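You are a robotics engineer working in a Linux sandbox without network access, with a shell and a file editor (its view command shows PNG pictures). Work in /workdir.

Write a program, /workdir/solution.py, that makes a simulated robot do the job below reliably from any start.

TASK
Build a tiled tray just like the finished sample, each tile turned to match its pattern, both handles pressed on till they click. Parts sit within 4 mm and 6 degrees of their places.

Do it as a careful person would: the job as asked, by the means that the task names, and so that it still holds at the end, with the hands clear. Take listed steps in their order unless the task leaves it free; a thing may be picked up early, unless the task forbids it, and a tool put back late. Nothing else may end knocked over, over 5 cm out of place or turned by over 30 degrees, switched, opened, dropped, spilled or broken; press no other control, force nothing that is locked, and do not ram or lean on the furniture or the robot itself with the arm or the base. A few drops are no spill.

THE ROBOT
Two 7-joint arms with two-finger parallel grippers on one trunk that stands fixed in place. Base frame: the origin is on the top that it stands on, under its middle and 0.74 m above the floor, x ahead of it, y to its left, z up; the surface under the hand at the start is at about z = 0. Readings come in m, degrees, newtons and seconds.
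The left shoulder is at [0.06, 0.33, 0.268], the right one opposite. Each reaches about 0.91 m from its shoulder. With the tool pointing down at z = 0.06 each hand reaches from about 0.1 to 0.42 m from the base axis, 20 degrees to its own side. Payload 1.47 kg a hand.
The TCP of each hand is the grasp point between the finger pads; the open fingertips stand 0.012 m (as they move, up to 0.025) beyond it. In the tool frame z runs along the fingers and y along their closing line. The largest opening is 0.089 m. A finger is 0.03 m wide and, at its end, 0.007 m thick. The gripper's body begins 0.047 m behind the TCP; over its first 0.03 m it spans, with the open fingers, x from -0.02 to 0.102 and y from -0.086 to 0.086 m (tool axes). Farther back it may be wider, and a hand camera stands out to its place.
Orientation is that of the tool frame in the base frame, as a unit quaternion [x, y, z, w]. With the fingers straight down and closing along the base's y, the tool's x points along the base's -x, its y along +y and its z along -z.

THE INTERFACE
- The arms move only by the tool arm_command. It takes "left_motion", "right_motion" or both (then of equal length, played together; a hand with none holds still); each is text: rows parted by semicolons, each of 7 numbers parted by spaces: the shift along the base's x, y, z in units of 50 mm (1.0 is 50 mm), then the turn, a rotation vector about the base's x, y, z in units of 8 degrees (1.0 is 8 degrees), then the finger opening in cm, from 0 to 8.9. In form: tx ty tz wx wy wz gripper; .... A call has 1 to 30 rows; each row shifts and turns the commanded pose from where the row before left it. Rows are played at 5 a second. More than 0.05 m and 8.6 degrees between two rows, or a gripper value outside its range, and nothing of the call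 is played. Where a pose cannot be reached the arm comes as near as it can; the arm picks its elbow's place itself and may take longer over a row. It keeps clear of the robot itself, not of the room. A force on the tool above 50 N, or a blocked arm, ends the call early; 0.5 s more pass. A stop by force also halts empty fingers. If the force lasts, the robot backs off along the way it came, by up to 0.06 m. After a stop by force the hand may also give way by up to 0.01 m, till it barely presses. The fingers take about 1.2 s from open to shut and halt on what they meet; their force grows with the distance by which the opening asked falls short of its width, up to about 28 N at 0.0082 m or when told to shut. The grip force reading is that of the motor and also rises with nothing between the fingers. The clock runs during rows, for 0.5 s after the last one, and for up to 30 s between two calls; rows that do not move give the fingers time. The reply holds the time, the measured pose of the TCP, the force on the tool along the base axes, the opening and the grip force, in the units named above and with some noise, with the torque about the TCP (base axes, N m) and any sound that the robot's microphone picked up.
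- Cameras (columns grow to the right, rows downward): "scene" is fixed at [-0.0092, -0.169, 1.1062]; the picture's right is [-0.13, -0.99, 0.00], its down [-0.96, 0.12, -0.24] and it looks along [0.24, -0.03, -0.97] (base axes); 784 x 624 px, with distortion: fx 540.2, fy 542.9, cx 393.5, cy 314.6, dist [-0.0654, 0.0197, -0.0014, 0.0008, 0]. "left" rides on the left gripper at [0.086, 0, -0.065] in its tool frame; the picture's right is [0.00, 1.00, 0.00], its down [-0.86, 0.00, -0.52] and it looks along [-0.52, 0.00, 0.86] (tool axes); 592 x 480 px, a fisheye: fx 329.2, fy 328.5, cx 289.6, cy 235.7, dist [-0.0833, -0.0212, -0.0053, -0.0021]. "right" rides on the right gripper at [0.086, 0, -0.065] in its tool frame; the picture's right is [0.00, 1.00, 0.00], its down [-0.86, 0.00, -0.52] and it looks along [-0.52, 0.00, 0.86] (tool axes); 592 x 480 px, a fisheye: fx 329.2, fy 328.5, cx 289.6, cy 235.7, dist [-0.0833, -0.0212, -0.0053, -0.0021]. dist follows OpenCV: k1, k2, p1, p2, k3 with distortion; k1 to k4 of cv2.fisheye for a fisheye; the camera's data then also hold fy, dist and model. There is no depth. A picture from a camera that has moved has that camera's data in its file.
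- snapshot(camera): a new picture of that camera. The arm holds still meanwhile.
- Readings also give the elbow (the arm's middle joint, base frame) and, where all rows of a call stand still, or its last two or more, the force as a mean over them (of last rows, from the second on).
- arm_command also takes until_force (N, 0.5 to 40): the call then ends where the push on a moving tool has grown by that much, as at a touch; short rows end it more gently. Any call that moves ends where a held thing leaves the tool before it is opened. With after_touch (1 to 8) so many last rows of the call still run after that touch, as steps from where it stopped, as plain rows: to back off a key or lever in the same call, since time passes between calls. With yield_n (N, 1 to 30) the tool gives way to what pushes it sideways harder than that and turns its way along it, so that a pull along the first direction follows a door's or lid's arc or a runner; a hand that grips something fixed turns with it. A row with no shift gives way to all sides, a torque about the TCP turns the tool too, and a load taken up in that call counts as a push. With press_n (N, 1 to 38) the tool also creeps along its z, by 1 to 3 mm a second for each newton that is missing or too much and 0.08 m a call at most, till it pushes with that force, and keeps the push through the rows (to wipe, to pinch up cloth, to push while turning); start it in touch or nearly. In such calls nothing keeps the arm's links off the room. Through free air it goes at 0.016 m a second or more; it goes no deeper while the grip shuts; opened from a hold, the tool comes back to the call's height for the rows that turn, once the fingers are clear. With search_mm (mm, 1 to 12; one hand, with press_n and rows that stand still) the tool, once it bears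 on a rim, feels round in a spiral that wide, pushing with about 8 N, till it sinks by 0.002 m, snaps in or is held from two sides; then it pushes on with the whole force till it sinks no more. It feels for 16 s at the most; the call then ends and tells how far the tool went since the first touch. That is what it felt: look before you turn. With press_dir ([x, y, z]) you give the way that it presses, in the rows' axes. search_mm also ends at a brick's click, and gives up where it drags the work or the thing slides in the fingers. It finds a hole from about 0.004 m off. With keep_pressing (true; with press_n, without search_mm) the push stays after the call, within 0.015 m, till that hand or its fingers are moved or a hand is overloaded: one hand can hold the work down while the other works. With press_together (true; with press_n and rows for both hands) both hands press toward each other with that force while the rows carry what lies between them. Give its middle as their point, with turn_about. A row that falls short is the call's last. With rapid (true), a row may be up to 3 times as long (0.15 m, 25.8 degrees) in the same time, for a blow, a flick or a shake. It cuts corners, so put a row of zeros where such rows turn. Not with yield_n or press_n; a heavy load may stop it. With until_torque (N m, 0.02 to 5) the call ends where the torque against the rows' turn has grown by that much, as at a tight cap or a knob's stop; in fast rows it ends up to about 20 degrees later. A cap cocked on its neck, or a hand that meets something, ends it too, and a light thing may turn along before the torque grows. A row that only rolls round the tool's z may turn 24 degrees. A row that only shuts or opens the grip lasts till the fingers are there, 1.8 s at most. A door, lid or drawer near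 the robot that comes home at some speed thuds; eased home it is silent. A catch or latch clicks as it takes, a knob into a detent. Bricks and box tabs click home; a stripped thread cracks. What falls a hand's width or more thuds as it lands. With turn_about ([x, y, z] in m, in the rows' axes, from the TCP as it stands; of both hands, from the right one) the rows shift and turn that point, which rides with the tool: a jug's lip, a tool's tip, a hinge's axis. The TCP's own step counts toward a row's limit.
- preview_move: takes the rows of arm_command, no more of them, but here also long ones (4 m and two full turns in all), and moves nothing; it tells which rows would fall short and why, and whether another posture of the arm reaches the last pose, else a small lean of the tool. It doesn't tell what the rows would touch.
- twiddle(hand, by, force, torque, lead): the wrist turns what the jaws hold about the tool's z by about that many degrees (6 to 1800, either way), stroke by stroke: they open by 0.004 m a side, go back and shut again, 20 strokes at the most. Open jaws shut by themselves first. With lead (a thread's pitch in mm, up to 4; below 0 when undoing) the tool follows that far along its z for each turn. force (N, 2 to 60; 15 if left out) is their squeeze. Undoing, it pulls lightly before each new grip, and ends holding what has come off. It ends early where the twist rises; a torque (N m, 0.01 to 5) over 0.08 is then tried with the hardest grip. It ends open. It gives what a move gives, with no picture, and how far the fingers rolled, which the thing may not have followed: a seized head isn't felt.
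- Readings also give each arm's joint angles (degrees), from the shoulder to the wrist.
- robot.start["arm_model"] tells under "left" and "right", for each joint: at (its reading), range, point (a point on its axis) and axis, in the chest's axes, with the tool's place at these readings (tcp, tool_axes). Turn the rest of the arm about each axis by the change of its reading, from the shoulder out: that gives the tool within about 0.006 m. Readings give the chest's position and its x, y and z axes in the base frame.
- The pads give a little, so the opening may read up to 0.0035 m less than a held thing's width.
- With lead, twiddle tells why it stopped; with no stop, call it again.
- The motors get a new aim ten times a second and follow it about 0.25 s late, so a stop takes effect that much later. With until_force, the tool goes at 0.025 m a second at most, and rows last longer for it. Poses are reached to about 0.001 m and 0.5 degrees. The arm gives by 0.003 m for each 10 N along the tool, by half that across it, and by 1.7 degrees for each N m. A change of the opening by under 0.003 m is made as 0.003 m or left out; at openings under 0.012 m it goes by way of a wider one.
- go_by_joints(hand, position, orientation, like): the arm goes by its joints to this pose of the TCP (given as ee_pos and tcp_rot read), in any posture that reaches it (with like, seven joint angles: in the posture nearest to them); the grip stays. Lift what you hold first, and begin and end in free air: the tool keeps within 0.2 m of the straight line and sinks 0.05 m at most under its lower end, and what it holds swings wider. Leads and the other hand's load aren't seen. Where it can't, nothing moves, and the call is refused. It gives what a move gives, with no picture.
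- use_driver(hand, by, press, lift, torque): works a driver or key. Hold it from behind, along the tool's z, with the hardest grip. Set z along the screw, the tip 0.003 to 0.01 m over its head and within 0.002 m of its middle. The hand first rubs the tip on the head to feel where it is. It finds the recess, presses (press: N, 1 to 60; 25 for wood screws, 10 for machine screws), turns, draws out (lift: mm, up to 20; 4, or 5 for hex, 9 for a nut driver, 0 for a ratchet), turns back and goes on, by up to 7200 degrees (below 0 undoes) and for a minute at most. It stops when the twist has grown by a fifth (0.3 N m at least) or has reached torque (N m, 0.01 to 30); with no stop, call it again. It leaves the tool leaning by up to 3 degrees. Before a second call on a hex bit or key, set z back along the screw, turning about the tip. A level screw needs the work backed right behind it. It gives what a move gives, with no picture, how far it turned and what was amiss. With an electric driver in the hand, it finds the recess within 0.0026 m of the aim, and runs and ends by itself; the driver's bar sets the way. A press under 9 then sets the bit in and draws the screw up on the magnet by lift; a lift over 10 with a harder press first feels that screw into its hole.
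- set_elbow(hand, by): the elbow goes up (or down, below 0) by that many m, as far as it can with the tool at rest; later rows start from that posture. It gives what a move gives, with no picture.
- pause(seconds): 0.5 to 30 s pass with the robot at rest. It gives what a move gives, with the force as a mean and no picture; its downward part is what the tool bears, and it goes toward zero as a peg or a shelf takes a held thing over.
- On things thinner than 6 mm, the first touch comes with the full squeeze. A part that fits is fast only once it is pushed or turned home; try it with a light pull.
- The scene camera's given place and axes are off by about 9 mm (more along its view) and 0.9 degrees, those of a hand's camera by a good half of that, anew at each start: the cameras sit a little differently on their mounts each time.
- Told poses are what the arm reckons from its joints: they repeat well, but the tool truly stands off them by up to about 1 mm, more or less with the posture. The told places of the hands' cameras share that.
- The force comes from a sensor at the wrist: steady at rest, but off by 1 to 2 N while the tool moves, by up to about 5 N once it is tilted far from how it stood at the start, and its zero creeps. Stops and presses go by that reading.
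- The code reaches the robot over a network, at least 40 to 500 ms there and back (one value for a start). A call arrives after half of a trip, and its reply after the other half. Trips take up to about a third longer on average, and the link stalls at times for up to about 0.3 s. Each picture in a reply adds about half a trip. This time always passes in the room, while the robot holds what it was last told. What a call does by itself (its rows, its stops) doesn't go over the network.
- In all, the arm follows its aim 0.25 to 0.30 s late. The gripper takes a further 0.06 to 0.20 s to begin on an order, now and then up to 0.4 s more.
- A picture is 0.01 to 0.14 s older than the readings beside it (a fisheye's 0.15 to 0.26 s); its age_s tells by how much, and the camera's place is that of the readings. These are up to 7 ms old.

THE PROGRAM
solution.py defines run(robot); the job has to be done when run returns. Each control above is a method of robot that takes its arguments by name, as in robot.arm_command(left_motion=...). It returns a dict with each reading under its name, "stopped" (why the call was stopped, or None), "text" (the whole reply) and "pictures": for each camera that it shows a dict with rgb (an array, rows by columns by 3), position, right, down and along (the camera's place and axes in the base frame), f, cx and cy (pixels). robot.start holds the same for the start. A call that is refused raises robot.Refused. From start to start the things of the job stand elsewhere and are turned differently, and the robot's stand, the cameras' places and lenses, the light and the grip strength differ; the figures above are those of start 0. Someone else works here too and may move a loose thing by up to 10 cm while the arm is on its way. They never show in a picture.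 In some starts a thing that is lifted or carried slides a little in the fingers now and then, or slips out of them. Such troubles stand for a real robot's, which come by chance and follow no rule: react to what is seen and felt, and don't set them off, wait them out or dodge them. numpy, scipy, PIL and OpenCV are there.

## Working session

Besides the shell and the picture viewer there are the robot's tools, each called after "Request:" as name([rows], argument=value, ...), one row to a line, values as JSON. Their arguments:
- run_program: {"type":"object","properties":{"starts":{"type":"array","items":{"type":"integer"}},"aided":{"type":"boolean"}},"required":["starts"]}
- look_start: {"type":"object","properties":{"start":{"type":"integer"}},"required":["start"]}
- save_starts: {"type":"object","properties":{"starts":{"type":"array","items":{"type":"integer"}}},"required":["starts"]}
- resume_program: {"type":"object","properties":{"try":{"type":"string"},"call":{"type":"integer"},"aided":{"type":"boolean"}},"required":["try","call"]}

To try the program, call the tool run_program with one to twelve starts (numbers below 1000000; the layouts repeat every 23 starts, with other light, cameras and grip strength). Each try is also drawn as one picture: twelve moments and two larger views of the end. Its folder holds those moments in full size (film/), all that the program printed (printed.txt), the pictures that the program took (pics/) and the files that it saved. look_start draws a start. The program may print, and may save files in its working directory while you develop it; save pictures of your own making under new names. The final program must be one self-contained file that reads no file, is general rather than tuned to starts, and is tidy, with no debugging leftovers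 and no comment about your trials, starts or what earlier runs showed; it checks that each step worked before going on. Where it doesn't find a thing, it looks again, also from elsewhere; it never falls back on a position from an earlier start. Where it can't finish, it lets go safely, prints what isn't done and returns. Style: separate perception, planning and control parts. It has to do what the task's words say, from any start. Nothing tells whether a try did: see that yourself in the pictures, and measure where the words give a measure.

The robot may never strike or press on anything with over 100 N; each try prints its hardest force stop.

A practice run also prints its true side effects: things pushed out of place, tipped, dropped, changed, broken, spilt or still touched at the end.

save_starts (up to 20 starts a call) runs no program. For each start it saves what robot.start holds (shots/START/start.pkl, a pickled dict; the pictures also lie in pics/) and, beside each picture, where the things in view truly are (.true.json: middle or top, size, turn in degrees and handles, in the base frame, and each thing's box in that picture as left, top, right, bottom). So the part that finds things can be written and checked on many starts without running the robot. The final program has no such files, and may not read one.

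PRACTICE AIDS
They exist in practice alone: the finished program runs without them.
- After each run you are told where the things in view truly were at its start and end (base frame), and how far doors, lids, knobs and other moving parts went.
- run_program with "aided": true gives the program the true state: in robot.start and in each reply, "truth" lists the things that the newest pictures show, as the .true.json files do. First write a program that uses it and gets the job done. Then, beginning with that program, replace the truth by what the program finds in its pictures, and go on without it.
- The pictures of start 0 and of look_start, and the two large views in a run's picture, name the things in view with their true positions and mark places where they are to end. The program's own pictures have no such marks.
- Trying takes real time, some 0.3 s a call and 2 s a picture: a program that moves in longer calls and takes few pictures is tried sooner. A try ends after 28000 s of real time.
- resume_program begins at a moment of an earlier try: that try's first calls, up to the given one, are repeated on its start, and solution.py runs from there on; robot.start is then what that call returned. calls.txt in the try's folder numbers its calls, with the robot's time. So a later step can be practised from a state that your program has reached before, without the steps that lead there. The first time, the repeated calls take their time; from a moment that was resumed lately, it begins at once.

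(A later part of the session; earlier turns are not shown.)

```bash
cd /workdir; ls; wc -l src/*; cat build.sh; cat edit.py
```

```text
__pycache__
build.sh
cal4.pkl
cam0.py
cams.pkl
dev.py
e1.py
e2.py
e3.py
e4.py
e5.py
e6.py
e7.py
e8.py
edit.py
exp1.py
exp2.py
flipdev.py
held
hl.py
k0.py
k1.py
k2.py
lay.py
ld.py
m2.py
m3.py
mkworld.py
mock.py
mockflip.py
mont.py
montage.py
newtile.py
o1.txt
o2.txt
pics
pins.py
pp.pkl
press.py
proto.py
replay.py
runs
sample.pkl
shots
sol_016.py
sol_018.py
sol_019.py
sol_021.py
solution.py
src
src_008
src_009
src_014
src_016
src_018
src_019
src_020
src_021
start0
t1.py
t10.py
t11.py
t12.py
t13.py
t14.py
t15.py
t16.py
t17.py
t18.py
t19.py
t2.py
t20.py
t21.py
t22.py
t23.py
t24.py
t25.py
t26.py
t27.py
t28.py
t29.py
t29b.py
t3.py
t30.py
t31.py
t32.py
t33.py
t34.py
t35.py
t36.py
t37.py
t38.py
t39.py
t4.py
t40.py
t41.py
t42.py
t43.py
t44.py
t45.py
t46.py
t47.py
t48.py
t49.py
t5.py
t50.py
t51.py
t52.py
t53.py
t54.py
t55.py
t56.py
t57.py
t58.py
t59.py
t6.py
t60.py
t61.py
t62.py
t63.py
t64.py
t65.py
t66.py
t67.py
t68.py
t69.py
t7.py
t70.py
t71.py
t72.py
t73.py
t74.py
t75.py
t76.py
t77.py
t78.py
t79.py
t8.py
t80.py
t81.py
t82.py
t83.py
t84.py
t85.py
t86.py
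t87.py
t88.py
t89.py
t90.py
t91.py
tb.sh
trf.sh
view
worlds.pkl
x1.py
x2.py
x3.py
x4.py
x5.py
x6.py
x7.py
x8.py
xlib.py
   194 src/a_base.py
   134 src/b_parts.py
   237 src/c_see.py
   259 src/c_shape.py
   291 src/d_arm.py
   358 src/e_plan.py
   142 src/f_hand.py
   266 src/g_cell.py
   541 src/h_build.py
  2422 total
#!/bin/bash
# usage: build.sh [extra files...]  -> solution.py
cd /workdir; cat src/[a-h]_*.py "$@" > solution.py; python -m py_compile solution.py && wc -l solution.py
def sub(path, old, new, count=1):
    s=open(path).read(); assert s.count(old)>=1, (path, old); assert count!=1 or s.count(old)==1, (path, old, s.count(old)); open(path,'w').write(s.replace(old,new))
def between(path, start, end, new):
    s=open(path).read(); i=s.index(start); j=s.index(end,i) if end else len(s); open(path,'w').write(s[:i]+new+s[j:])
A,B,C,S,D,E,F,G,H=['/workdir/src/%s.py'%n for n in 'a_base b_parts c_see c_shape d_arm e_plan f_hand g_cell h_build'.split()]
```

```bash
cd /workdir; cat src/a_base.py src/b_parts.py src/d_arm.py
```

```text
"""Builds the tiled tray: long rails, twelve tiles, short rails, two handles.

The file has five parts: geometry, what is known of the parts, perception, planning and control.
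Lengths are in metres and angles in radians unless a name says otherwise. Poses are 4 x 4 matrices.
"""
import functools
import itertools
import re

import cv2
import numpy as np
from numpy.linalg import inv as inverse
from scipy.optimize import least_squares
from scipy.sparse.csgraph import dijkstra
from scipy.spatial.transform import Rotation

# ======================================================================================
# Geometry
# ======================================================================================

MM = 0.001
DEG = np.pi / 180
X, Y, Z = np.eye(3)


def pose(position=(0, 0, 0), rotvec=(0, 0, 0)):
    matrix = np.eye(4)
    matrix[:3, :3] = cv2.Rodrigues(np.array(rotvec, float))[0]
    matrix[:3, 3] = position
    return matrix


def shift(x=0.0, y=0.0, z=0.0):
    return pose((x, y, z))


def turn(axis, angle):
    return pose(rotvec=axis * angle)


def flat_pose(x, y, z, yaw):
    return pose((x, y, z), (0, 0, yaw))


def apply(matrix, points):
    return np.asarray(points, float) @ matrix[:3, :3].T + matrix[:3, 3]


def rotvec_of(matrix):
    return Rotation.from_matrix(matrix[:3, :3]).as_rotvec()


def yaw_of(matrix):
    return np.arctan2(matrix[1, 0], matrix[0, 0])


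def tilt_of(matrix):
    return np.arccos(np.clip(matrix[2, 2], -1, 1))


def wrap(angle, period=2 * np.pi):
    return (angle + period / 2) % period - period / 2


def norm(vectors):
    return np.linalg.norm(vectors, axis=-1)


def unit(vectors):
    return vectors / np.maximum(norm(vectors), 1e-12)[..., None]


def gap_between(a, b):
    """Distance and angle from pose a to pose b."""
    return norm(a[:3, 3] - b[:3, 3]), norm(rotvec_of(inverse(a) @ b))


def blend(a, b, share):
    """The pose that lies that share of the straight way from a to b."""
    result = pose(rotvec=share * rotvec_of(b @ inverse(a))) @ a
    result[:3, 3] = a[:3, 3] + share * (b[:3, 3] - a[:3, 3])
    return result


def tool_pose(position, yaw, pitch=0.0):
    """Tool pointing down with its camera facing along yaw; pitch turns the camera's gaze downward."""
    return pose(position, (0, 0, yaw)) @ turn(Y, pitch + np.pi)


def grid(xs, ys, z=0.0):
    return np.stack(np.broadcast_arrays(np.asarray(xs)[:, None], np.asarray(ys)[None, :], z), -1)


def rotations(axis, angles):
    cross = np.cross(np.eye(3), axis)
    angles = np.asarray(angles)[..., None, None]
    return np.eye(3) + np.sin(angles) * cross + (1 - np.cos(angles)) * cross @ cross


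def rotate(matrices, vectors):
    return (matrices @ np.asarray(vectors)[..., None])[..., 0]


def unrotate(matrices, vectors):
    return rotate(np.swapaxes(matrices, -1, -2), vectors)


def dot(a, b):
    return np.sum(a * b, -1)


def angle_about(axis, a, b):
    """The turn about an axis that takes a toward b."""
    return np.arctan2(dot(axis, np.cross(a, b)), dot(a, b) - dot(a, axis) * dot(b, axis))


def angles_giving(axis, a, b, product):
    """Both turns of a about an axis after which its dot product with b is as asked (nan if none)."""
    along = dot(a, axis) * dot(b, axis)
    with np.errstate(invalid="ignore", divide="ignore"):
        spread = np.arccos((product - along) / (norm(np.cross(axis, a)) * norm(np.cross(axis, b))))
    return angle_about(axis, a, b) + spread, angle_about(axis, a, b) - spread


def beads(radius, *corners, step=0.04):
    """Spheres (x, y, z, radius) strung along a polyline."""
    corners = np.array(corners, float)
    lines = [np.linspace(a, b, int(norm(b - a) / step) + 1, endpoint=False) for a, b in zip(corners, corners[1:])]
    centres = np.vstack(lines + [corners[-1:]])
    return np.c_[centres, np.full(len(centres), radius)]


def moved_spheres(matrix, spheres):
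    return np.c_[apply(matrix, spheres[:, :3]), spheres[:, 3]]


class Solid:
    """A convex prism: a counter-clockwise outline in the xy plane of a frame, drawn out along its z."""

    def __init__(self, frame, outline, length):
        outline = np.array(outline, float)
        count = len(outline)
        low, high = (apply(frame, np.c_[outline, np.full(count, z)]) for z in (-length / 2, length / 2))
        this, after = np.arange(count), np.roll(np.arange(count), -1)
        self.frame, self.half = frame, np.append(abs(outline).max(0), length / 2)
        self.corners = np.vstack([low, high])
        self.normals = np.vstack([unit(np.cross(low[after] - low, frame[:3, 2])), -frame[:3, 2], frame[:3, 2]])
        self.offsets = dot(self.normals, np.vstack([low, low[:1], high[:1]]))
        self.edges = np.stack([np.vstack([low[after], low, high]), np.vstack([high[after], low[after], high[after]])], 1)
        self.faces = np.c_[np.tile(this, 3), np.r_[after, np.full(count, count), np.full(count, count + 1)]]

    def outline(self, eye):
        """The edges that bound the solid as seen from an eye, and the outward normals of their planes of sight."""
        facing = self.normals @ eye > self.offsets
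        edges = self.edges[facing[self.faces[:, 0]] != facing[self.faces[:, 1]]]
        outward = unit(np.cross(edges[:, 0] - eye, edges[:, 1] - eye))
        return edges, outward * np.sign(outward @ (eye - self.frame[:3, 3]))[:, None]

    def overlaps(self, eye, points):
        """Whether the lines of sight through points meet the solid."""
        return ((points - eye) @ self.outline(eye)[1].T < 0).all(-1)

    def hides(self, eye, points):
        facing = self.normals @ eye > self.offsets
        behind = (points @ self.normals[facing].T < self.offsets[facing] - 0.3 * MM).all(-1)
        return behind & self.overlaps(eye, points) & facing.any()


def block(xs, ys, zs, frame=np.eye(4)):
    """A box from its extents in mm."""
    centre, size = np.mean([xs, ys, zs], 1) * MM, np.ptp([xs, ys, zs], axis=1) * MM
    return Solid(frame @ shift(*centre), np.array([(1, 1), (-1, 1), (-1, -1), (1, -1)]) * size[:2] / 2, size[2])


def circle(x, y, radius, count=16):
    angles = np.arange(count) * 2 * np.pi / count
    return np.c_[x + radius * np.cos(angles), y + radius * np.sin(angles)]


def rod(a, b, diameter):
    """A round bar between two points with the same y, in mm."""
    a, b = np.array(a) * MM, np.array(b) * MM
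    frame = pose((a + b) / 2, Y * np.arctan2(b[0] - a[0], b[2] - a[2]))
    return Solid(frame, circle(0, 0, 1.01 * diameter * MM / 2), norm(b - a))


def box_gaps(points, frames, halves):
    """Signed distances from points [..., 3] to boxes: [..., boxes]."""
    axes = frames[:, :3, :3]
    local = (points @ axes.transpose(1, 0, 2).reshape(3, -1)).reshape(*points.shape[:-1], -1, 3)
    beyond = abs(local - unrotate(axes, frames[:, :3, 3])) - halves
    return norm(np.maximum(beyond, 0)) + np.minimum(beyond.max(-1), 0)


# ======================================================================================
# The parts, the finished tray, the gripper and the bench
# ======================================================================================

BLUE, GOLD, WHITE, RED = (.04, .12, .62), (.92, .66, .14), (.92, .92, .88), (.78, .16, .08)
GREEN, ORANGE, YELLOW = (.13, .42, .17), (.88, .45, .08), (.95, .80, .22)


def petal(x, y, degrees, start, end, half_width):
    outline = [(start + (end - start) * s, half_width * w)
               for s, w in ((0, 0), (.53, 1), (.84, .85), (1, 0), (.84, -.85), (.53, -1))]
    return np.array(outline) @ rotations(Z, degrees * DEG)[:2, :2].T + (x, y)


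def stripe(x0, x1, y0=-30, y1=30):
    return np.array([(x0, y0), (x1, y0), (x1, y1), (x0, y1)], float)


def corner_pattern():
    shapes = [(BLUE, stripe(-30, 30)), (GOLD, stripe(13.4, 16.5, -30, 16.5)), (GOLD, stripe(-30, 16.5, 13.4, 16.5))]
    for degrees in (192.75, 225, 257.25):
        shapes += [(WHITE, petal(13, 13, degrees, 5.4, 39, 5.8)), (GOLD, petal(13, 13, degrees, 14.9, 30.8, 2.5))]
    return shapes + [(RED, circle(12.5, 12.5, 6, 48))]


def border_pattern():
    shapes = [(WHITE, stripe(-30, 30)), (GOLD, stripe(13.3, 30)), (BLUE, stripe(16.55, 30)),
              (GREEN, stripe(-11, 9.9, -.42, .42))]
    shapes += [(GREEN, petal(9.9, 0, 180 + degrees, 3.4, 24.75, 3.75)) for degrees in (-66, -33, 33, 66)]
    shapes += [(RED, circle(-14.05 + y, -x, 2.87, 48)) for x, y in circle(0, 0, 4.48, 5)]
    return shapes + [(GOLD, circle(-14.05, 0, 2.47, 48))]


def flower_pattern():
    shapes = [(WHITE, stripe(-30, 30)), (YELLOW, circle(25.2, 0, 49, 96)), (ORANGE, petal(25.2, 0, 180, 8.4, 44.2, 5.3))]
    for degrees, length, half_width in ((25, 38, 4.7), (50, 28.9, 3.8), (75, 25.9, 3.6)):
        shapes += [(ORANGE, petal(25.2, 0, 180 + side * degrees, 8.4, length, half_width)) for side in (1, -1)]
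    return shapes + [(colour, circle(25.2, 0, radius, 48)) for colour, radius in ((BLUE, 13), (WHITE, 7.8), (RED, 4.1))]


def painted(shapes):
    """A tile's face at two pixels a millimetre, indexed [x, y]."""
    face = np.zeros((500, 500, 3), np.float32)
    for colour, outline in shapes:
        cv2.fillPoly(face, [np.round(((outline[:, ::-1] + 25) * 10 - 0.5) * 16).astype(np.int32)], colour, shift=4)
    return cv2.resize(face, (100, 100), interpolation=cv2.INTER_AREA)


class Kind:
    """The shape and look of a sort of part, in its own frame: x along it, z up as it sits in the tray."""

    def __init__(self, name, colour, plain, shiny=(), face=None):
        self.name, self.colour, self.face = name, colour, face
        self.plain, self.solids = plain, [*plain, *shiny]
        self.corners = np.vstack([solid.corners for solid in self.solids])
        self.length, self.width, self.height = np.ptp(self.corners, axis=0)


class Part:
    def __init__(self, kind, placement):
        self.kind, self.pose = kind, placement

    def corners(self):
        return apply(self.pose, self.kind.corners)

    def resting(self, height=0.0):
        """The same part with its lowest point at a height."""
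        return Part(self.kind, shift(z=height - self.corners()[:, 2].min()) @ self.pose)


def boxes_of(parts, pins=True):
    solids = [(part.pose @ solid.frame, solid.half) for part in parts for solid in (part.kind.solids if pins else part.kind.plain)]
    return tuple(np.array(column) for column in zip(*solids))


def rail_kind(name, length, tongue):
    end = length / 2
    return Kind(name, "dark wood", [block((17 - end, end - 17), (-8, 8), (-10, 10)), block((-end, end), (-8, 8), tongue)])


def handle_kind():
    solids = [rod((-53, 0, 0), (53, 0, 0), 10.5)]
    for side in (1, -1):
        solids += [rod((side * x0, 0, -z0), (side * x1, 0, -z1), diameter) for x0, z0, x1, z1, diameter in (
            (51.7, -0.2, 80.6, 8.8, 10.5), (78.5, 7.5, 85, 14, 10.5), (84.5, 12, 84.5, 25, 10.5), (84.5, 24, 84.5, 40, 16))]
    return Kind("handle", "black", solids)


TILE_BLOCK = block((-25, 25), (-25, 25), (-9, 0))
CORNER, BORDER, FLOWER = TILES = [Kind(name, "glaze", [TILE_BLOCK], face=painted(shapes)) for name, shapes in (
    ("corner tile", corner_pattern()), ("border tile", border_pattern()), ("flower tile", flower_pattern()))]
UPTURNED = Kind("face-down tile", "buff", [block((-25, 25), (-25, 25), (-4.5, 4.5))])
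LONG_RAIL, SHORT_RAIL = RAILS = rail_kind("long rail", 235, (-10, 0)), rail_kind("short rail", 185, (0, 10))
HANDLE = handle_kind()
PIN_PLACES = [(x, y) for x in (109.5, -109.5) for y in (84.5, -84.5)]
PIN_TOP = 31 * MM
BOARD = Kind("tray bottom", "light wood", [block((-117.5, 117.5), (-92.5, 92.5), (-8, 0))],
             [rod((x, y, 0), (x, y, PIN_TOP / MM), 5) for x, y in PIN_PLACES])
TILE_ON_RACK = 17 * MM


def fingertip(opening):
    """How far the fingertips stand beyond the TCP: the fingers swing on links."""
    return np.sqrt(0.055 ** 2 - (opening / 2 - 0.009) ** 2) - 0.0293


def gripper_kind(opening):
    """The gripper in the tool frame, a little enlarged: what it hides from its camera."""
    tip, half = fingertip(opening) / MM, opening / 2 / MM
    solids = [block((-30, 44), (-46, 46), (-150, -41))]
    for side in (1, -1):
        solids += [block((-17, 17), side * np.array([half - 1.5, half + out]), (tip - back, tip - front))
                   for out, front, back in ((10, -2, 20), (14, 12, 45), (26, 34, 60), (44, 48, 90))]
    return Kind("gripper", "black", solids)


# The bench, in a frame under the middle of the tile rack's width.
RACK_X = 0.33
BENCH_TOP = np.array([(-0.1, -0.865), (0.74, 0.17)])
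RACK = Kind("rack", "buff", [block((168, 490), (y - 16, y + 16), (0, 8)) for y in (-86, 0, 86)]
            + [block((325, 334), (-86, 86), (0, 2))])
SAMPLE = shift(0.606, -0.295, 0.1225) @ turn(Y, -55 * DEG) @ turn(Z, 90 * DEG)
FIXTURES = Kind("fixtures", "", [
    block((765, 1000), (-1200, 1500), (0, 1500)),    # back wall
    block((-600, 1000), (-1200, -897), (0, 1500)),   # side wall
    block((518, 690), (-432, -158), (0, 44)),        # the sample's stand
    block((-119, 119), (-94, 94), (-60, 21), SAMPLE),
    *(block((x - 8, x + 8), (-half, half), (20, top), SAMPLE) for x in (109.5, -109.5) for half, top in ((92, 54), (60, 66))),
    block((160, 480), (180, 500), (0, 55)),          # a board with food
    block((100, 750), (500, 1500), (0, 170)),        # a pot and more beside it
    block((560, 750), (380, 1500), (0, 300))])       # a sign
PEDESTALS = Kind("arm bases and mast", "", [rod((x, y, 0), (x, y, height), diameter) for x, y, height, diameter in (
    (60, 330, 330, 100), (60, -330, 330, 100), (0, 0, 110, 100))])

# ======================================================================================
# Planning: the arms and the room they move in
# ======================================================================================

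def hand_spheres(opening):
    """Gripper and camera in the tool frame, without the flat ends of the fingers."""
    tip, half = fingertip(opening), opening / 2
    parts = [beads(0.041, (0, 0, -0.15), (0, 0, -0.085)), beads(0.021, (0.045, 0, -0.105), (0.088, 0, -0.07))]
    for side in (1, -1):
        parts += [beads(0.02, (0, side * 0.04, -0.088), (0, side * (half + 0.023), tip - 0.063), step=0.02),
                  beads(0.016, (0, side * (half + 0.006), tip - 0.035)),
                  beads(0.012, (0, side * (0.046 + 0.36 * opening), tip - 0.063 - 0.18 * opening))]
    return np.vstack(parts)


def finger_spheres(opening):
    """The flat ends of the fingers in the tool frame."""
    return np.array([(x, side * (opening / 2 + 0.0035), fingertip(opening) - back, 0.0035)
                     for x in np.linspace(-0.012, 0.012, 5) for side in (1, -1) for back in (0.0035, 0.012)])


class Arm:
    """Kinematics of one arm. Links and axes are those of the right arm folded up; the left one mirrors it."""

    FOLDED = np.array([0, 0, 0, np.pi, 0, 0, 0])
    POINTS = np.array([(0, 0, .268), (0, 0, .268), (0, 0, .561), (.0525, 0, .561), (.13, 0, .2185),
                       (.13, 0, .2185), (.206, 0, .1215)])
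    TOOL = pose((.206, 0, -.0285), X * np.pi)
    LINKS = (beads(.048, (0, 0, .05), (0, 0, .15)),
             beads(.048, (0, 0, .19), (0, 0, .268), (0, .04, .268)),
             beads(.047, (0, .085, .268), (0, .085, .375), (0, 0, .385), (0, 0, .44)),
             beads(.046, (0, 0, .48), (.0525, 0, .561), (.0525, -.04, .561)),
             beads(.045, (.0525, -.08, .561), (.13, -.08, .48), (.13, 0, .48), (.13, 0, .42)),
             np.vstack([beads(.042, (.13, 0, .385), (.13, -.01, .35)),
                        beads(.033, (.13, -.04, .335), (.13, -.07, .29), (.13, -.072, .2185))]),
             beads(.043, (.13, -.035, .2185), (.13, .04, .2185), (.206, 0, .2185), (.206, 0, .16)))
    LIMIT_MARGIN = 7 * DEG

    def __init__(self, side, model):
        self.side = side
        mirror = 1 if side == "right" else -1
        self.base = np.array([*model["point"][0][:2], 0.0])
        self.axes = np.array([Z * mirror, Y, Z * mirror, Y, -Z * mirror, Y, -Z * mirror])
        self.points = self.POINTS + self.base
        self.tool = shift(*self.base) @ self.TOOL
        self.links = [moved_spheres(shift(*self.base), link * [1, mirror, 1, 1]) for link in self.LINKS]
        self.low, self.high = np.array(model["range"]).T * DEG + [[self.LIMIT_MARGIN], [-self.LIMIT_MARGIN]]
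        self.high[3] += DEG                             # near the base the elbow has to fold nearly shut
        self.low[3], self.low[5] = 45 * DEG, 10 * DEG   # neither the elbow nor the wrist is ever straight

    def frames(self, postures):
        """How each link is moved from the folded arm: [..., 8, 4, 4]."""
        postures = np.asarray(postures) - self.FOLDED
        frames = [np.broadcast_to(np.eye(4), postures.shape[:-1] + (4, 4))]
        for joint, (axis, point) in enumerate(zip(self.axes, self.points)):
            step = frames[0].copy()
            step[..., :3, :3] = rotations(axis, postures[..., joint])
            step[..., :3, 3] = point - step[..., :3, :3] @ point
            frames.append(frames[-1] @ step)
        return np.stack(frames, -3)

    def tool_poses(self, postures):
        return self.frames(postures)[..., 7, :, :] @ self.tool

    def spheres(self, postures, hand):
        """Centres [..., n, 3], radii and link numbers of the arm with the given spheres on its tool."""
        links = self.links + [moved_spheres(self.tool, hand)]
        frames = self.frames(postures)
        centres = [link[:, :3] @ np.swapaxes(frames[..., i, :3, :3], -1, -2) + frames[..., i, None, :3, 3]
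                   for i, link in enumerate(links)]
        numbers = np.repeat(np.arange(8), [len(link) for link in links])
        return np.concatenate(centres, -2), np.vstack(links)[:, 3], numbers

    def postures(self, tool):
        """Postures within the joints' ranges that reach a pose, in closed form for a sweep of the last joint."""
        axes, shoulder, elbow, wrist = self.axes, self.points[0], self.points[3], self.points[4]
        roll = np.tile(np.linspace(self.low[6], self.high[6], 57), 4)
        first, second = np.repeat([[0, 0, 1, 1], [0, 1, 0, 1]], 57, axis=1)
        moved = tool @ inverse(self.tool)
        wrist_turn = moved[:3, :3] @ rotations(axes[6], -roll)
        centre = apply(moved, self.points[6]) + rotate(wrist_turn, wrist - self.points[6])
        fore, upper = wrist - elbow, shoulder - elbow
        bend = angles_giving(axes[3], fore, upper, (fore @ fore + upper @ upper - norm(centre - shoulder) ** 2) / 2)[1]
        from_fore = elbow - wrist + rotate(rotations(axes[3], -bend), upper)
        from_wrist = unrotate(wrist_turn, shoulder - centre)
        twist = np.choose(first, angles_giving(axes[4], axes[5], from_fore, dot(axes[5], from_wrist)))
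        nod = angle_about(axes[5], from_wrist, unrotate(rotations(axes[4], twist), from_fore))
        lower = rotations(axes[3], bend) @ rotations(axes[4], twist) @ rotations(axes[5], nod)
        upper_turn = wrist_turn @ np.swapaxes(lower, -1, -2)
        lean = np.choose(second, angles_giving(axes[1], axes[2], axes[0], rotate(upper_turn, axes[2]) @ axes[0]))
        swing = angle_about(axes[0], rotate(rotations(axes[1], lean), axes[2]), rotate(upper_turn, axes[2]))
        rest = np.swapaxes(rotations(axes[0], swing) @ rotations(axes[1], lean), -1, -2) @ upper_turn
        swivel = angle_about(axes[2], X, rotate(rest, X))
        found = wrap(np.c_[swing, lean, swivel, bend, twist, nod, roll]) + self.FOLDED
        return found[self.within_range(found)]

    def within_range(self, postures, slack=0.0):
        return ((postures >= self.low - slack - 1e-9) & (postures <= self.high + slack + 1e-9)).all(-1)

    def follow(self, postures, goal, steps=4):
        """Where postures drift when rows take the tool straight to a goal: [steps, n, 7]; nan if they fail."""
        start, trail = self.tool_poses(postures[0]), []
        for share in np.arange(1, steps + 1) / steps:
            aim = blend(start, goal, share)
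            for _ in range(2):
                frames = self.frames(postures)
                tools = frames[:, 7] @ self.tool
                axes = rotate(frames[:, :7, :3, :3], self.axes)
                points = rotate(frames[:, :7, :3, :3], self.points) + frames[:, :7, :3, 3]
                jacobian = np.concatenate([np.cross(axes, tools[:, None, :3, 3] - points), axes], -1)
                twist = np.cross(tools[:, :3, :3], aim[:3, :3], axis=-2).sum(-1) / 2
                error = np.c_[aim[:3, 3] - tools[:, :3, 3], twist]
                gram = np.swapaxes(jacobian, 1, 2) @ jacobian + 1e-5 * np.eye(6)
                postures = postures + rotate(jacobian, np.linalg.solve(gram, error[..., None])[..., 0])
            reached = norm(self.tool_poses(postures)[:, :3, 3] - aim[:3, 3]) < MM
            trail.append(np.where(reached[:, None], postures, np.nan))
        return np.array(trail)

    def awkwardness(self, postures):
        """Small for an upright elbow, an untwisted forearm and joints far from their stops."""
        elbow = self.frames(postures)[..., 3, :, :] @ np.append(self.points[3], 1)
        room = np.minimum(postures - self.low, self.high - postures)
        return (0.5 * abs(postures[..., 2]) + 0.5 * abs(postures[..., 4]) + 0.15 * postures[..., 4] ** 2
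                + 3 * (0.57 - elbow[..., 2]) + 2 * np.maximum(0.25 - room, 0).sum(-1))


MAST = np.vstack([beads(.05, (0, 0, .03), (0, 0, .05)), beads(.035, (.05, 0, .09), (-.08, 0, .09)),
                  beads(.022, (0, 0, .12), (-.2, 0, .8))])


def sphere_gaps(centres, radii, others, other_radii):
    """The least gap between two sets of spheres, for each leading index."""
    squares = (dot(centres, centres)[..., None] + dot(others, others)[..., None, :]
               - 2 * centres @ np.swapaxes(others, -1, -2))
    return (np.sqrt(np.maximum(squares, 0)) - radii[:, None] - other_radii).min((-1, -2))


def self_gaps(centres, radii, links):
    pairs = ((links <= 1, links >= 4), (links == 2, links >= 5), ((links == 3) | (links == 4), links == 7))
    gaps = [sphere_gaps(centres[..., a, :], radii[a], centres[..., b, :], radii[b]) for a, b in pairs]
    forearm = sphere_gaps(centres[..., links == 5, :], radii[links == 5], centres[..., links == 7, :], radii[links == 7])
    return np.min(gaps + [forearm + 0.01], 0)


class Obstacles:
    """All that one arm has to keep clear of."""

    def __init__(self, arm, fixtures, parts, other_arm_spheres):
        self.arm, self.other = arm, other_arm_spheres
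        self.fixtures = boxes_of(fixtures) if fixtures else None
        self.parts = boxes_of(parts) if parts else None

    def gaps(self, postures, hand):
        """The room to spare toward the robot itself, toward the fixtures, and toward the bench with its parts: [..., 3]."""
        centres, radii, links = self.arm.spheres(postures, hand)
        own = self_gaps(centres, radii, links) - 0.015
        centres, radii = centres[..., links > 1, :], radii[links > 1]
        own = np.min([own, sphere_gaps(centres, radii, MAST[:, :3], MAST[:, 3]) - 0.012,
                      sphere_gaps(centres, radii, *self.other) - 0.025], 0)
        fixed = (box_gaps(centres, *self.fixtures).min(-1) - radii).min(-1) - 0.003 if self.fixtures else np.ones_like(own)
        low = centres[..., 2] - radii
        near = low < 0.1
        if self.parts and near.any():
            low[near] = np.minimum(low[near], box_gaps(centres[near], *self.parts).min(-1)
                                   - np.broadcast_to(radii, low.shape)[near])
        return np.stack([own, fixed, low.min(-1)], -1)

    def clear(self, postures, hand, margins):
        return (self.gaps(postures, hand) > margins).all(-1)


# Room to keep in free air, in the order of Obstacles.gaps: moves by the joints stray from the way that was planned.
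WIDE_MARGINS, NARROW_MARGINS = np.array([(0.007, 0.03, 0.018), (0.007, 0.015, 0.012)])


class Reach:
    """A way to use an arm: the tool's poses from the first on, the posture for the first, and what it costs."""

    def __init__(self, poses, cost=0.0, **details):
        self.poses, self.cost, self.posture = poses, cost, None
        self.__dict__.update(details)


def travel(a, b):
    return norm((a - b) * (1, 1, .7, 1, .7, .5, .35))


def best_reach(obstacles, options, hand, start=None, margins=0.0):
    """The cheapest option for which the arm has a posture that is clear all along; None if there is none."""
    arm = obstacles.arm
    postures = [arm.postures(option.poses[0]) for option in options]
    owners = np.repeat(np.arange(len(options)), [len(found) for found in postures])
    if not len(owners):
        return None
    postures = np.vstack(postures)
    costs = arm.awkwardness(postures) + np.array([option.cost for option in options])[owners]
    if start is not None:
        costs += 0.5 * travel(postures, start)
    best, order = None, np.argsort(costs)
    for batch in np.array_split(order, len(order) // 40 + 1):
        if best and costs[batch[0]] > best.cost:
            break
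        batch = batch[obstacles.clear(postures[batch], hand, margins)]
        for owner in np.unique(owners[batch]):
            chosen = batch[owners[batch] == owner]
            trail = postures[chosen][None]
            for goal in options[owner].poses[1:]:
                alive = np.isfinite(trail[-1]).all(-1)
                chosen, trail = chosen[alive], trail[:, alive]
                if len(chosen):
                    trail = np.concatenate([trail, arm.follow(trail[-1], goal)])
            alive = arm.within_range(trail, 2 * DEG).all(0)
            if not alive.any():
                continue
            chosen, trail = chosen[alive], trail[:, alive]
            gaps = obstacles.gaps(trail, hand).min(0)
            total = np.where((gaps > margins).all(-1), costs[chosen] + 50 * np.maximum(0.025 - gaps[:, :2].min(-1), 0), np.inf)
            if total.min() < (best.cost if best else np.inf):
                best = Reach(**{k: v for k, v in vars(options[owner]).items() if k != "cost"}, cost=total.min())
                best.posture = postures[chosen[total.argmin()]]
    return best


# Lean of the shoulder and bend of the elbow, in degrees, for stops on a way that is not straight.
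STOPOVERS = np.array([(-25, 110), (-5, 110), (15, 110), (-25, 140), (-5, 140), (-16, 155), (-25, 163)])


def plan_route(obstacles, start, goal, hand, margins, refused, carrying):
    """Postures to pass on the way to a goal, each leg straight in the joints; None if no way is clear.

    The margins shrink only toward an end that lacks them. Legs like those that the robot has refused are left out.
    A load is kept low, so that it has not far to fall.
    """
    arm = obstacles.arm
    ends = np.array([start, goal])
    at_ends = obstacles.gaps(ends, hand) - 0.003

    def clear(postures):
        tapered = at_ends + 2 * margins * travel(postures[:, None], ends)[..., None]
        return obstacles.clear(postures, hand, np.minimum(margins, tapered.min(1)))

    @functools.lru_cache(None)
    def leg_clear(i, j):
        if any(travel(nodes[i], a) + travel(nodes[j], b) < 0.45 for a, b in refused):
            return False
        postures = np.linspace(nodes[i], nodes[j], int(travel(nodes[i], nodes[j]) / 0.04) + 4)
        path = arm.tool_poses(postures)[:, :3, 3]
        bulge = norm(path - np.linspace(path[0], path[-1], len(path))).max()
        return bulge < 0.18 and path[:, 2].min() > min(path[0, 2], path[-1, 2]) - 0.035 and clear(postures).all()

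    nodes = [start, goal]
    if leg_clear(0, 1):
        return [goal]
    stops = [arm.follow(end[None], shift(z=rise) @ arm.tool_poses(end))[-1, 0] for end in ends for rise in (0.04, 0.12, 0.22)]
    for share, (lean, bend) in itertools.product((0, .25, .5, .75, 1), STOPOVERS * DEG):
        swing, _, swivel, _, _, _, roll = (1 - share) * start + share * goal
        stops.append(np.array([swing + swivel, lean, 0, bend, 0, np.pi - lean - bend, roll]))
        stops.append(np.array([swing, lean, swivel, bend, 0, np.pi - lean - bend, roll]))
    stops = np.array(stops)
    stops = stops[arm.within_range(stops, 2 * DEG)]
    nodes += list(stops[clear(stops)])
    heights = arm.tool_poses(np.array(nodes))[:, 2, 3]
    lengths = travel(np.array(nodes)[:, None], np.array(nodes)[None]) + 0.3 + 15 * carrying * np.maximum(heights - 0.09, 0)
    for _ in range(400):
        total, before = dijkstra(lengths, indices=0, return_predecessors=True)
        if total[1] > 100:
            return None
        path = [1]
        while path[0] != 0:
            path.insert(0, before[path[0]])
        blocked = next(((i, j) for i, j in zip(path, path[1:]) if not leg_clear(i, j)), None)
        if blocked is None:
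            return [nodes[i] for i in path[1:]]
        lengths[blocked] = 1000
    return None


def viewing_options(target, distance, unlike=None):
    """Tool poses from which the camera has a point in its clear field; costlier if turned like a given yaw."""
    options = []
    in_tool = apply(NOMINAL_MOUNT, np.array([0, -np.sin(12 * DEG), np.cos(12 * DEG)]) * distance)
    for yaw, pitch in itertools.product(np.arange(0, 360, 30) * DEG, (0, 15 * DEG, -15 * DEG)):
        tool = tool_pose((0, 0, 0), yaw, pitch)
        tool[:3, 3] = target - apply(tool, in_tool)
        cost = 0.0 if pitch >= 0 else 0.8
        if unlike is not None:
            cost += sum(3 * max(1 - abs(wrap(yaw - other)) / (75 * DEG), 0) for other in unlike)
        options.append(Reach([tool], cost, yaw=yaw))
    return options
```

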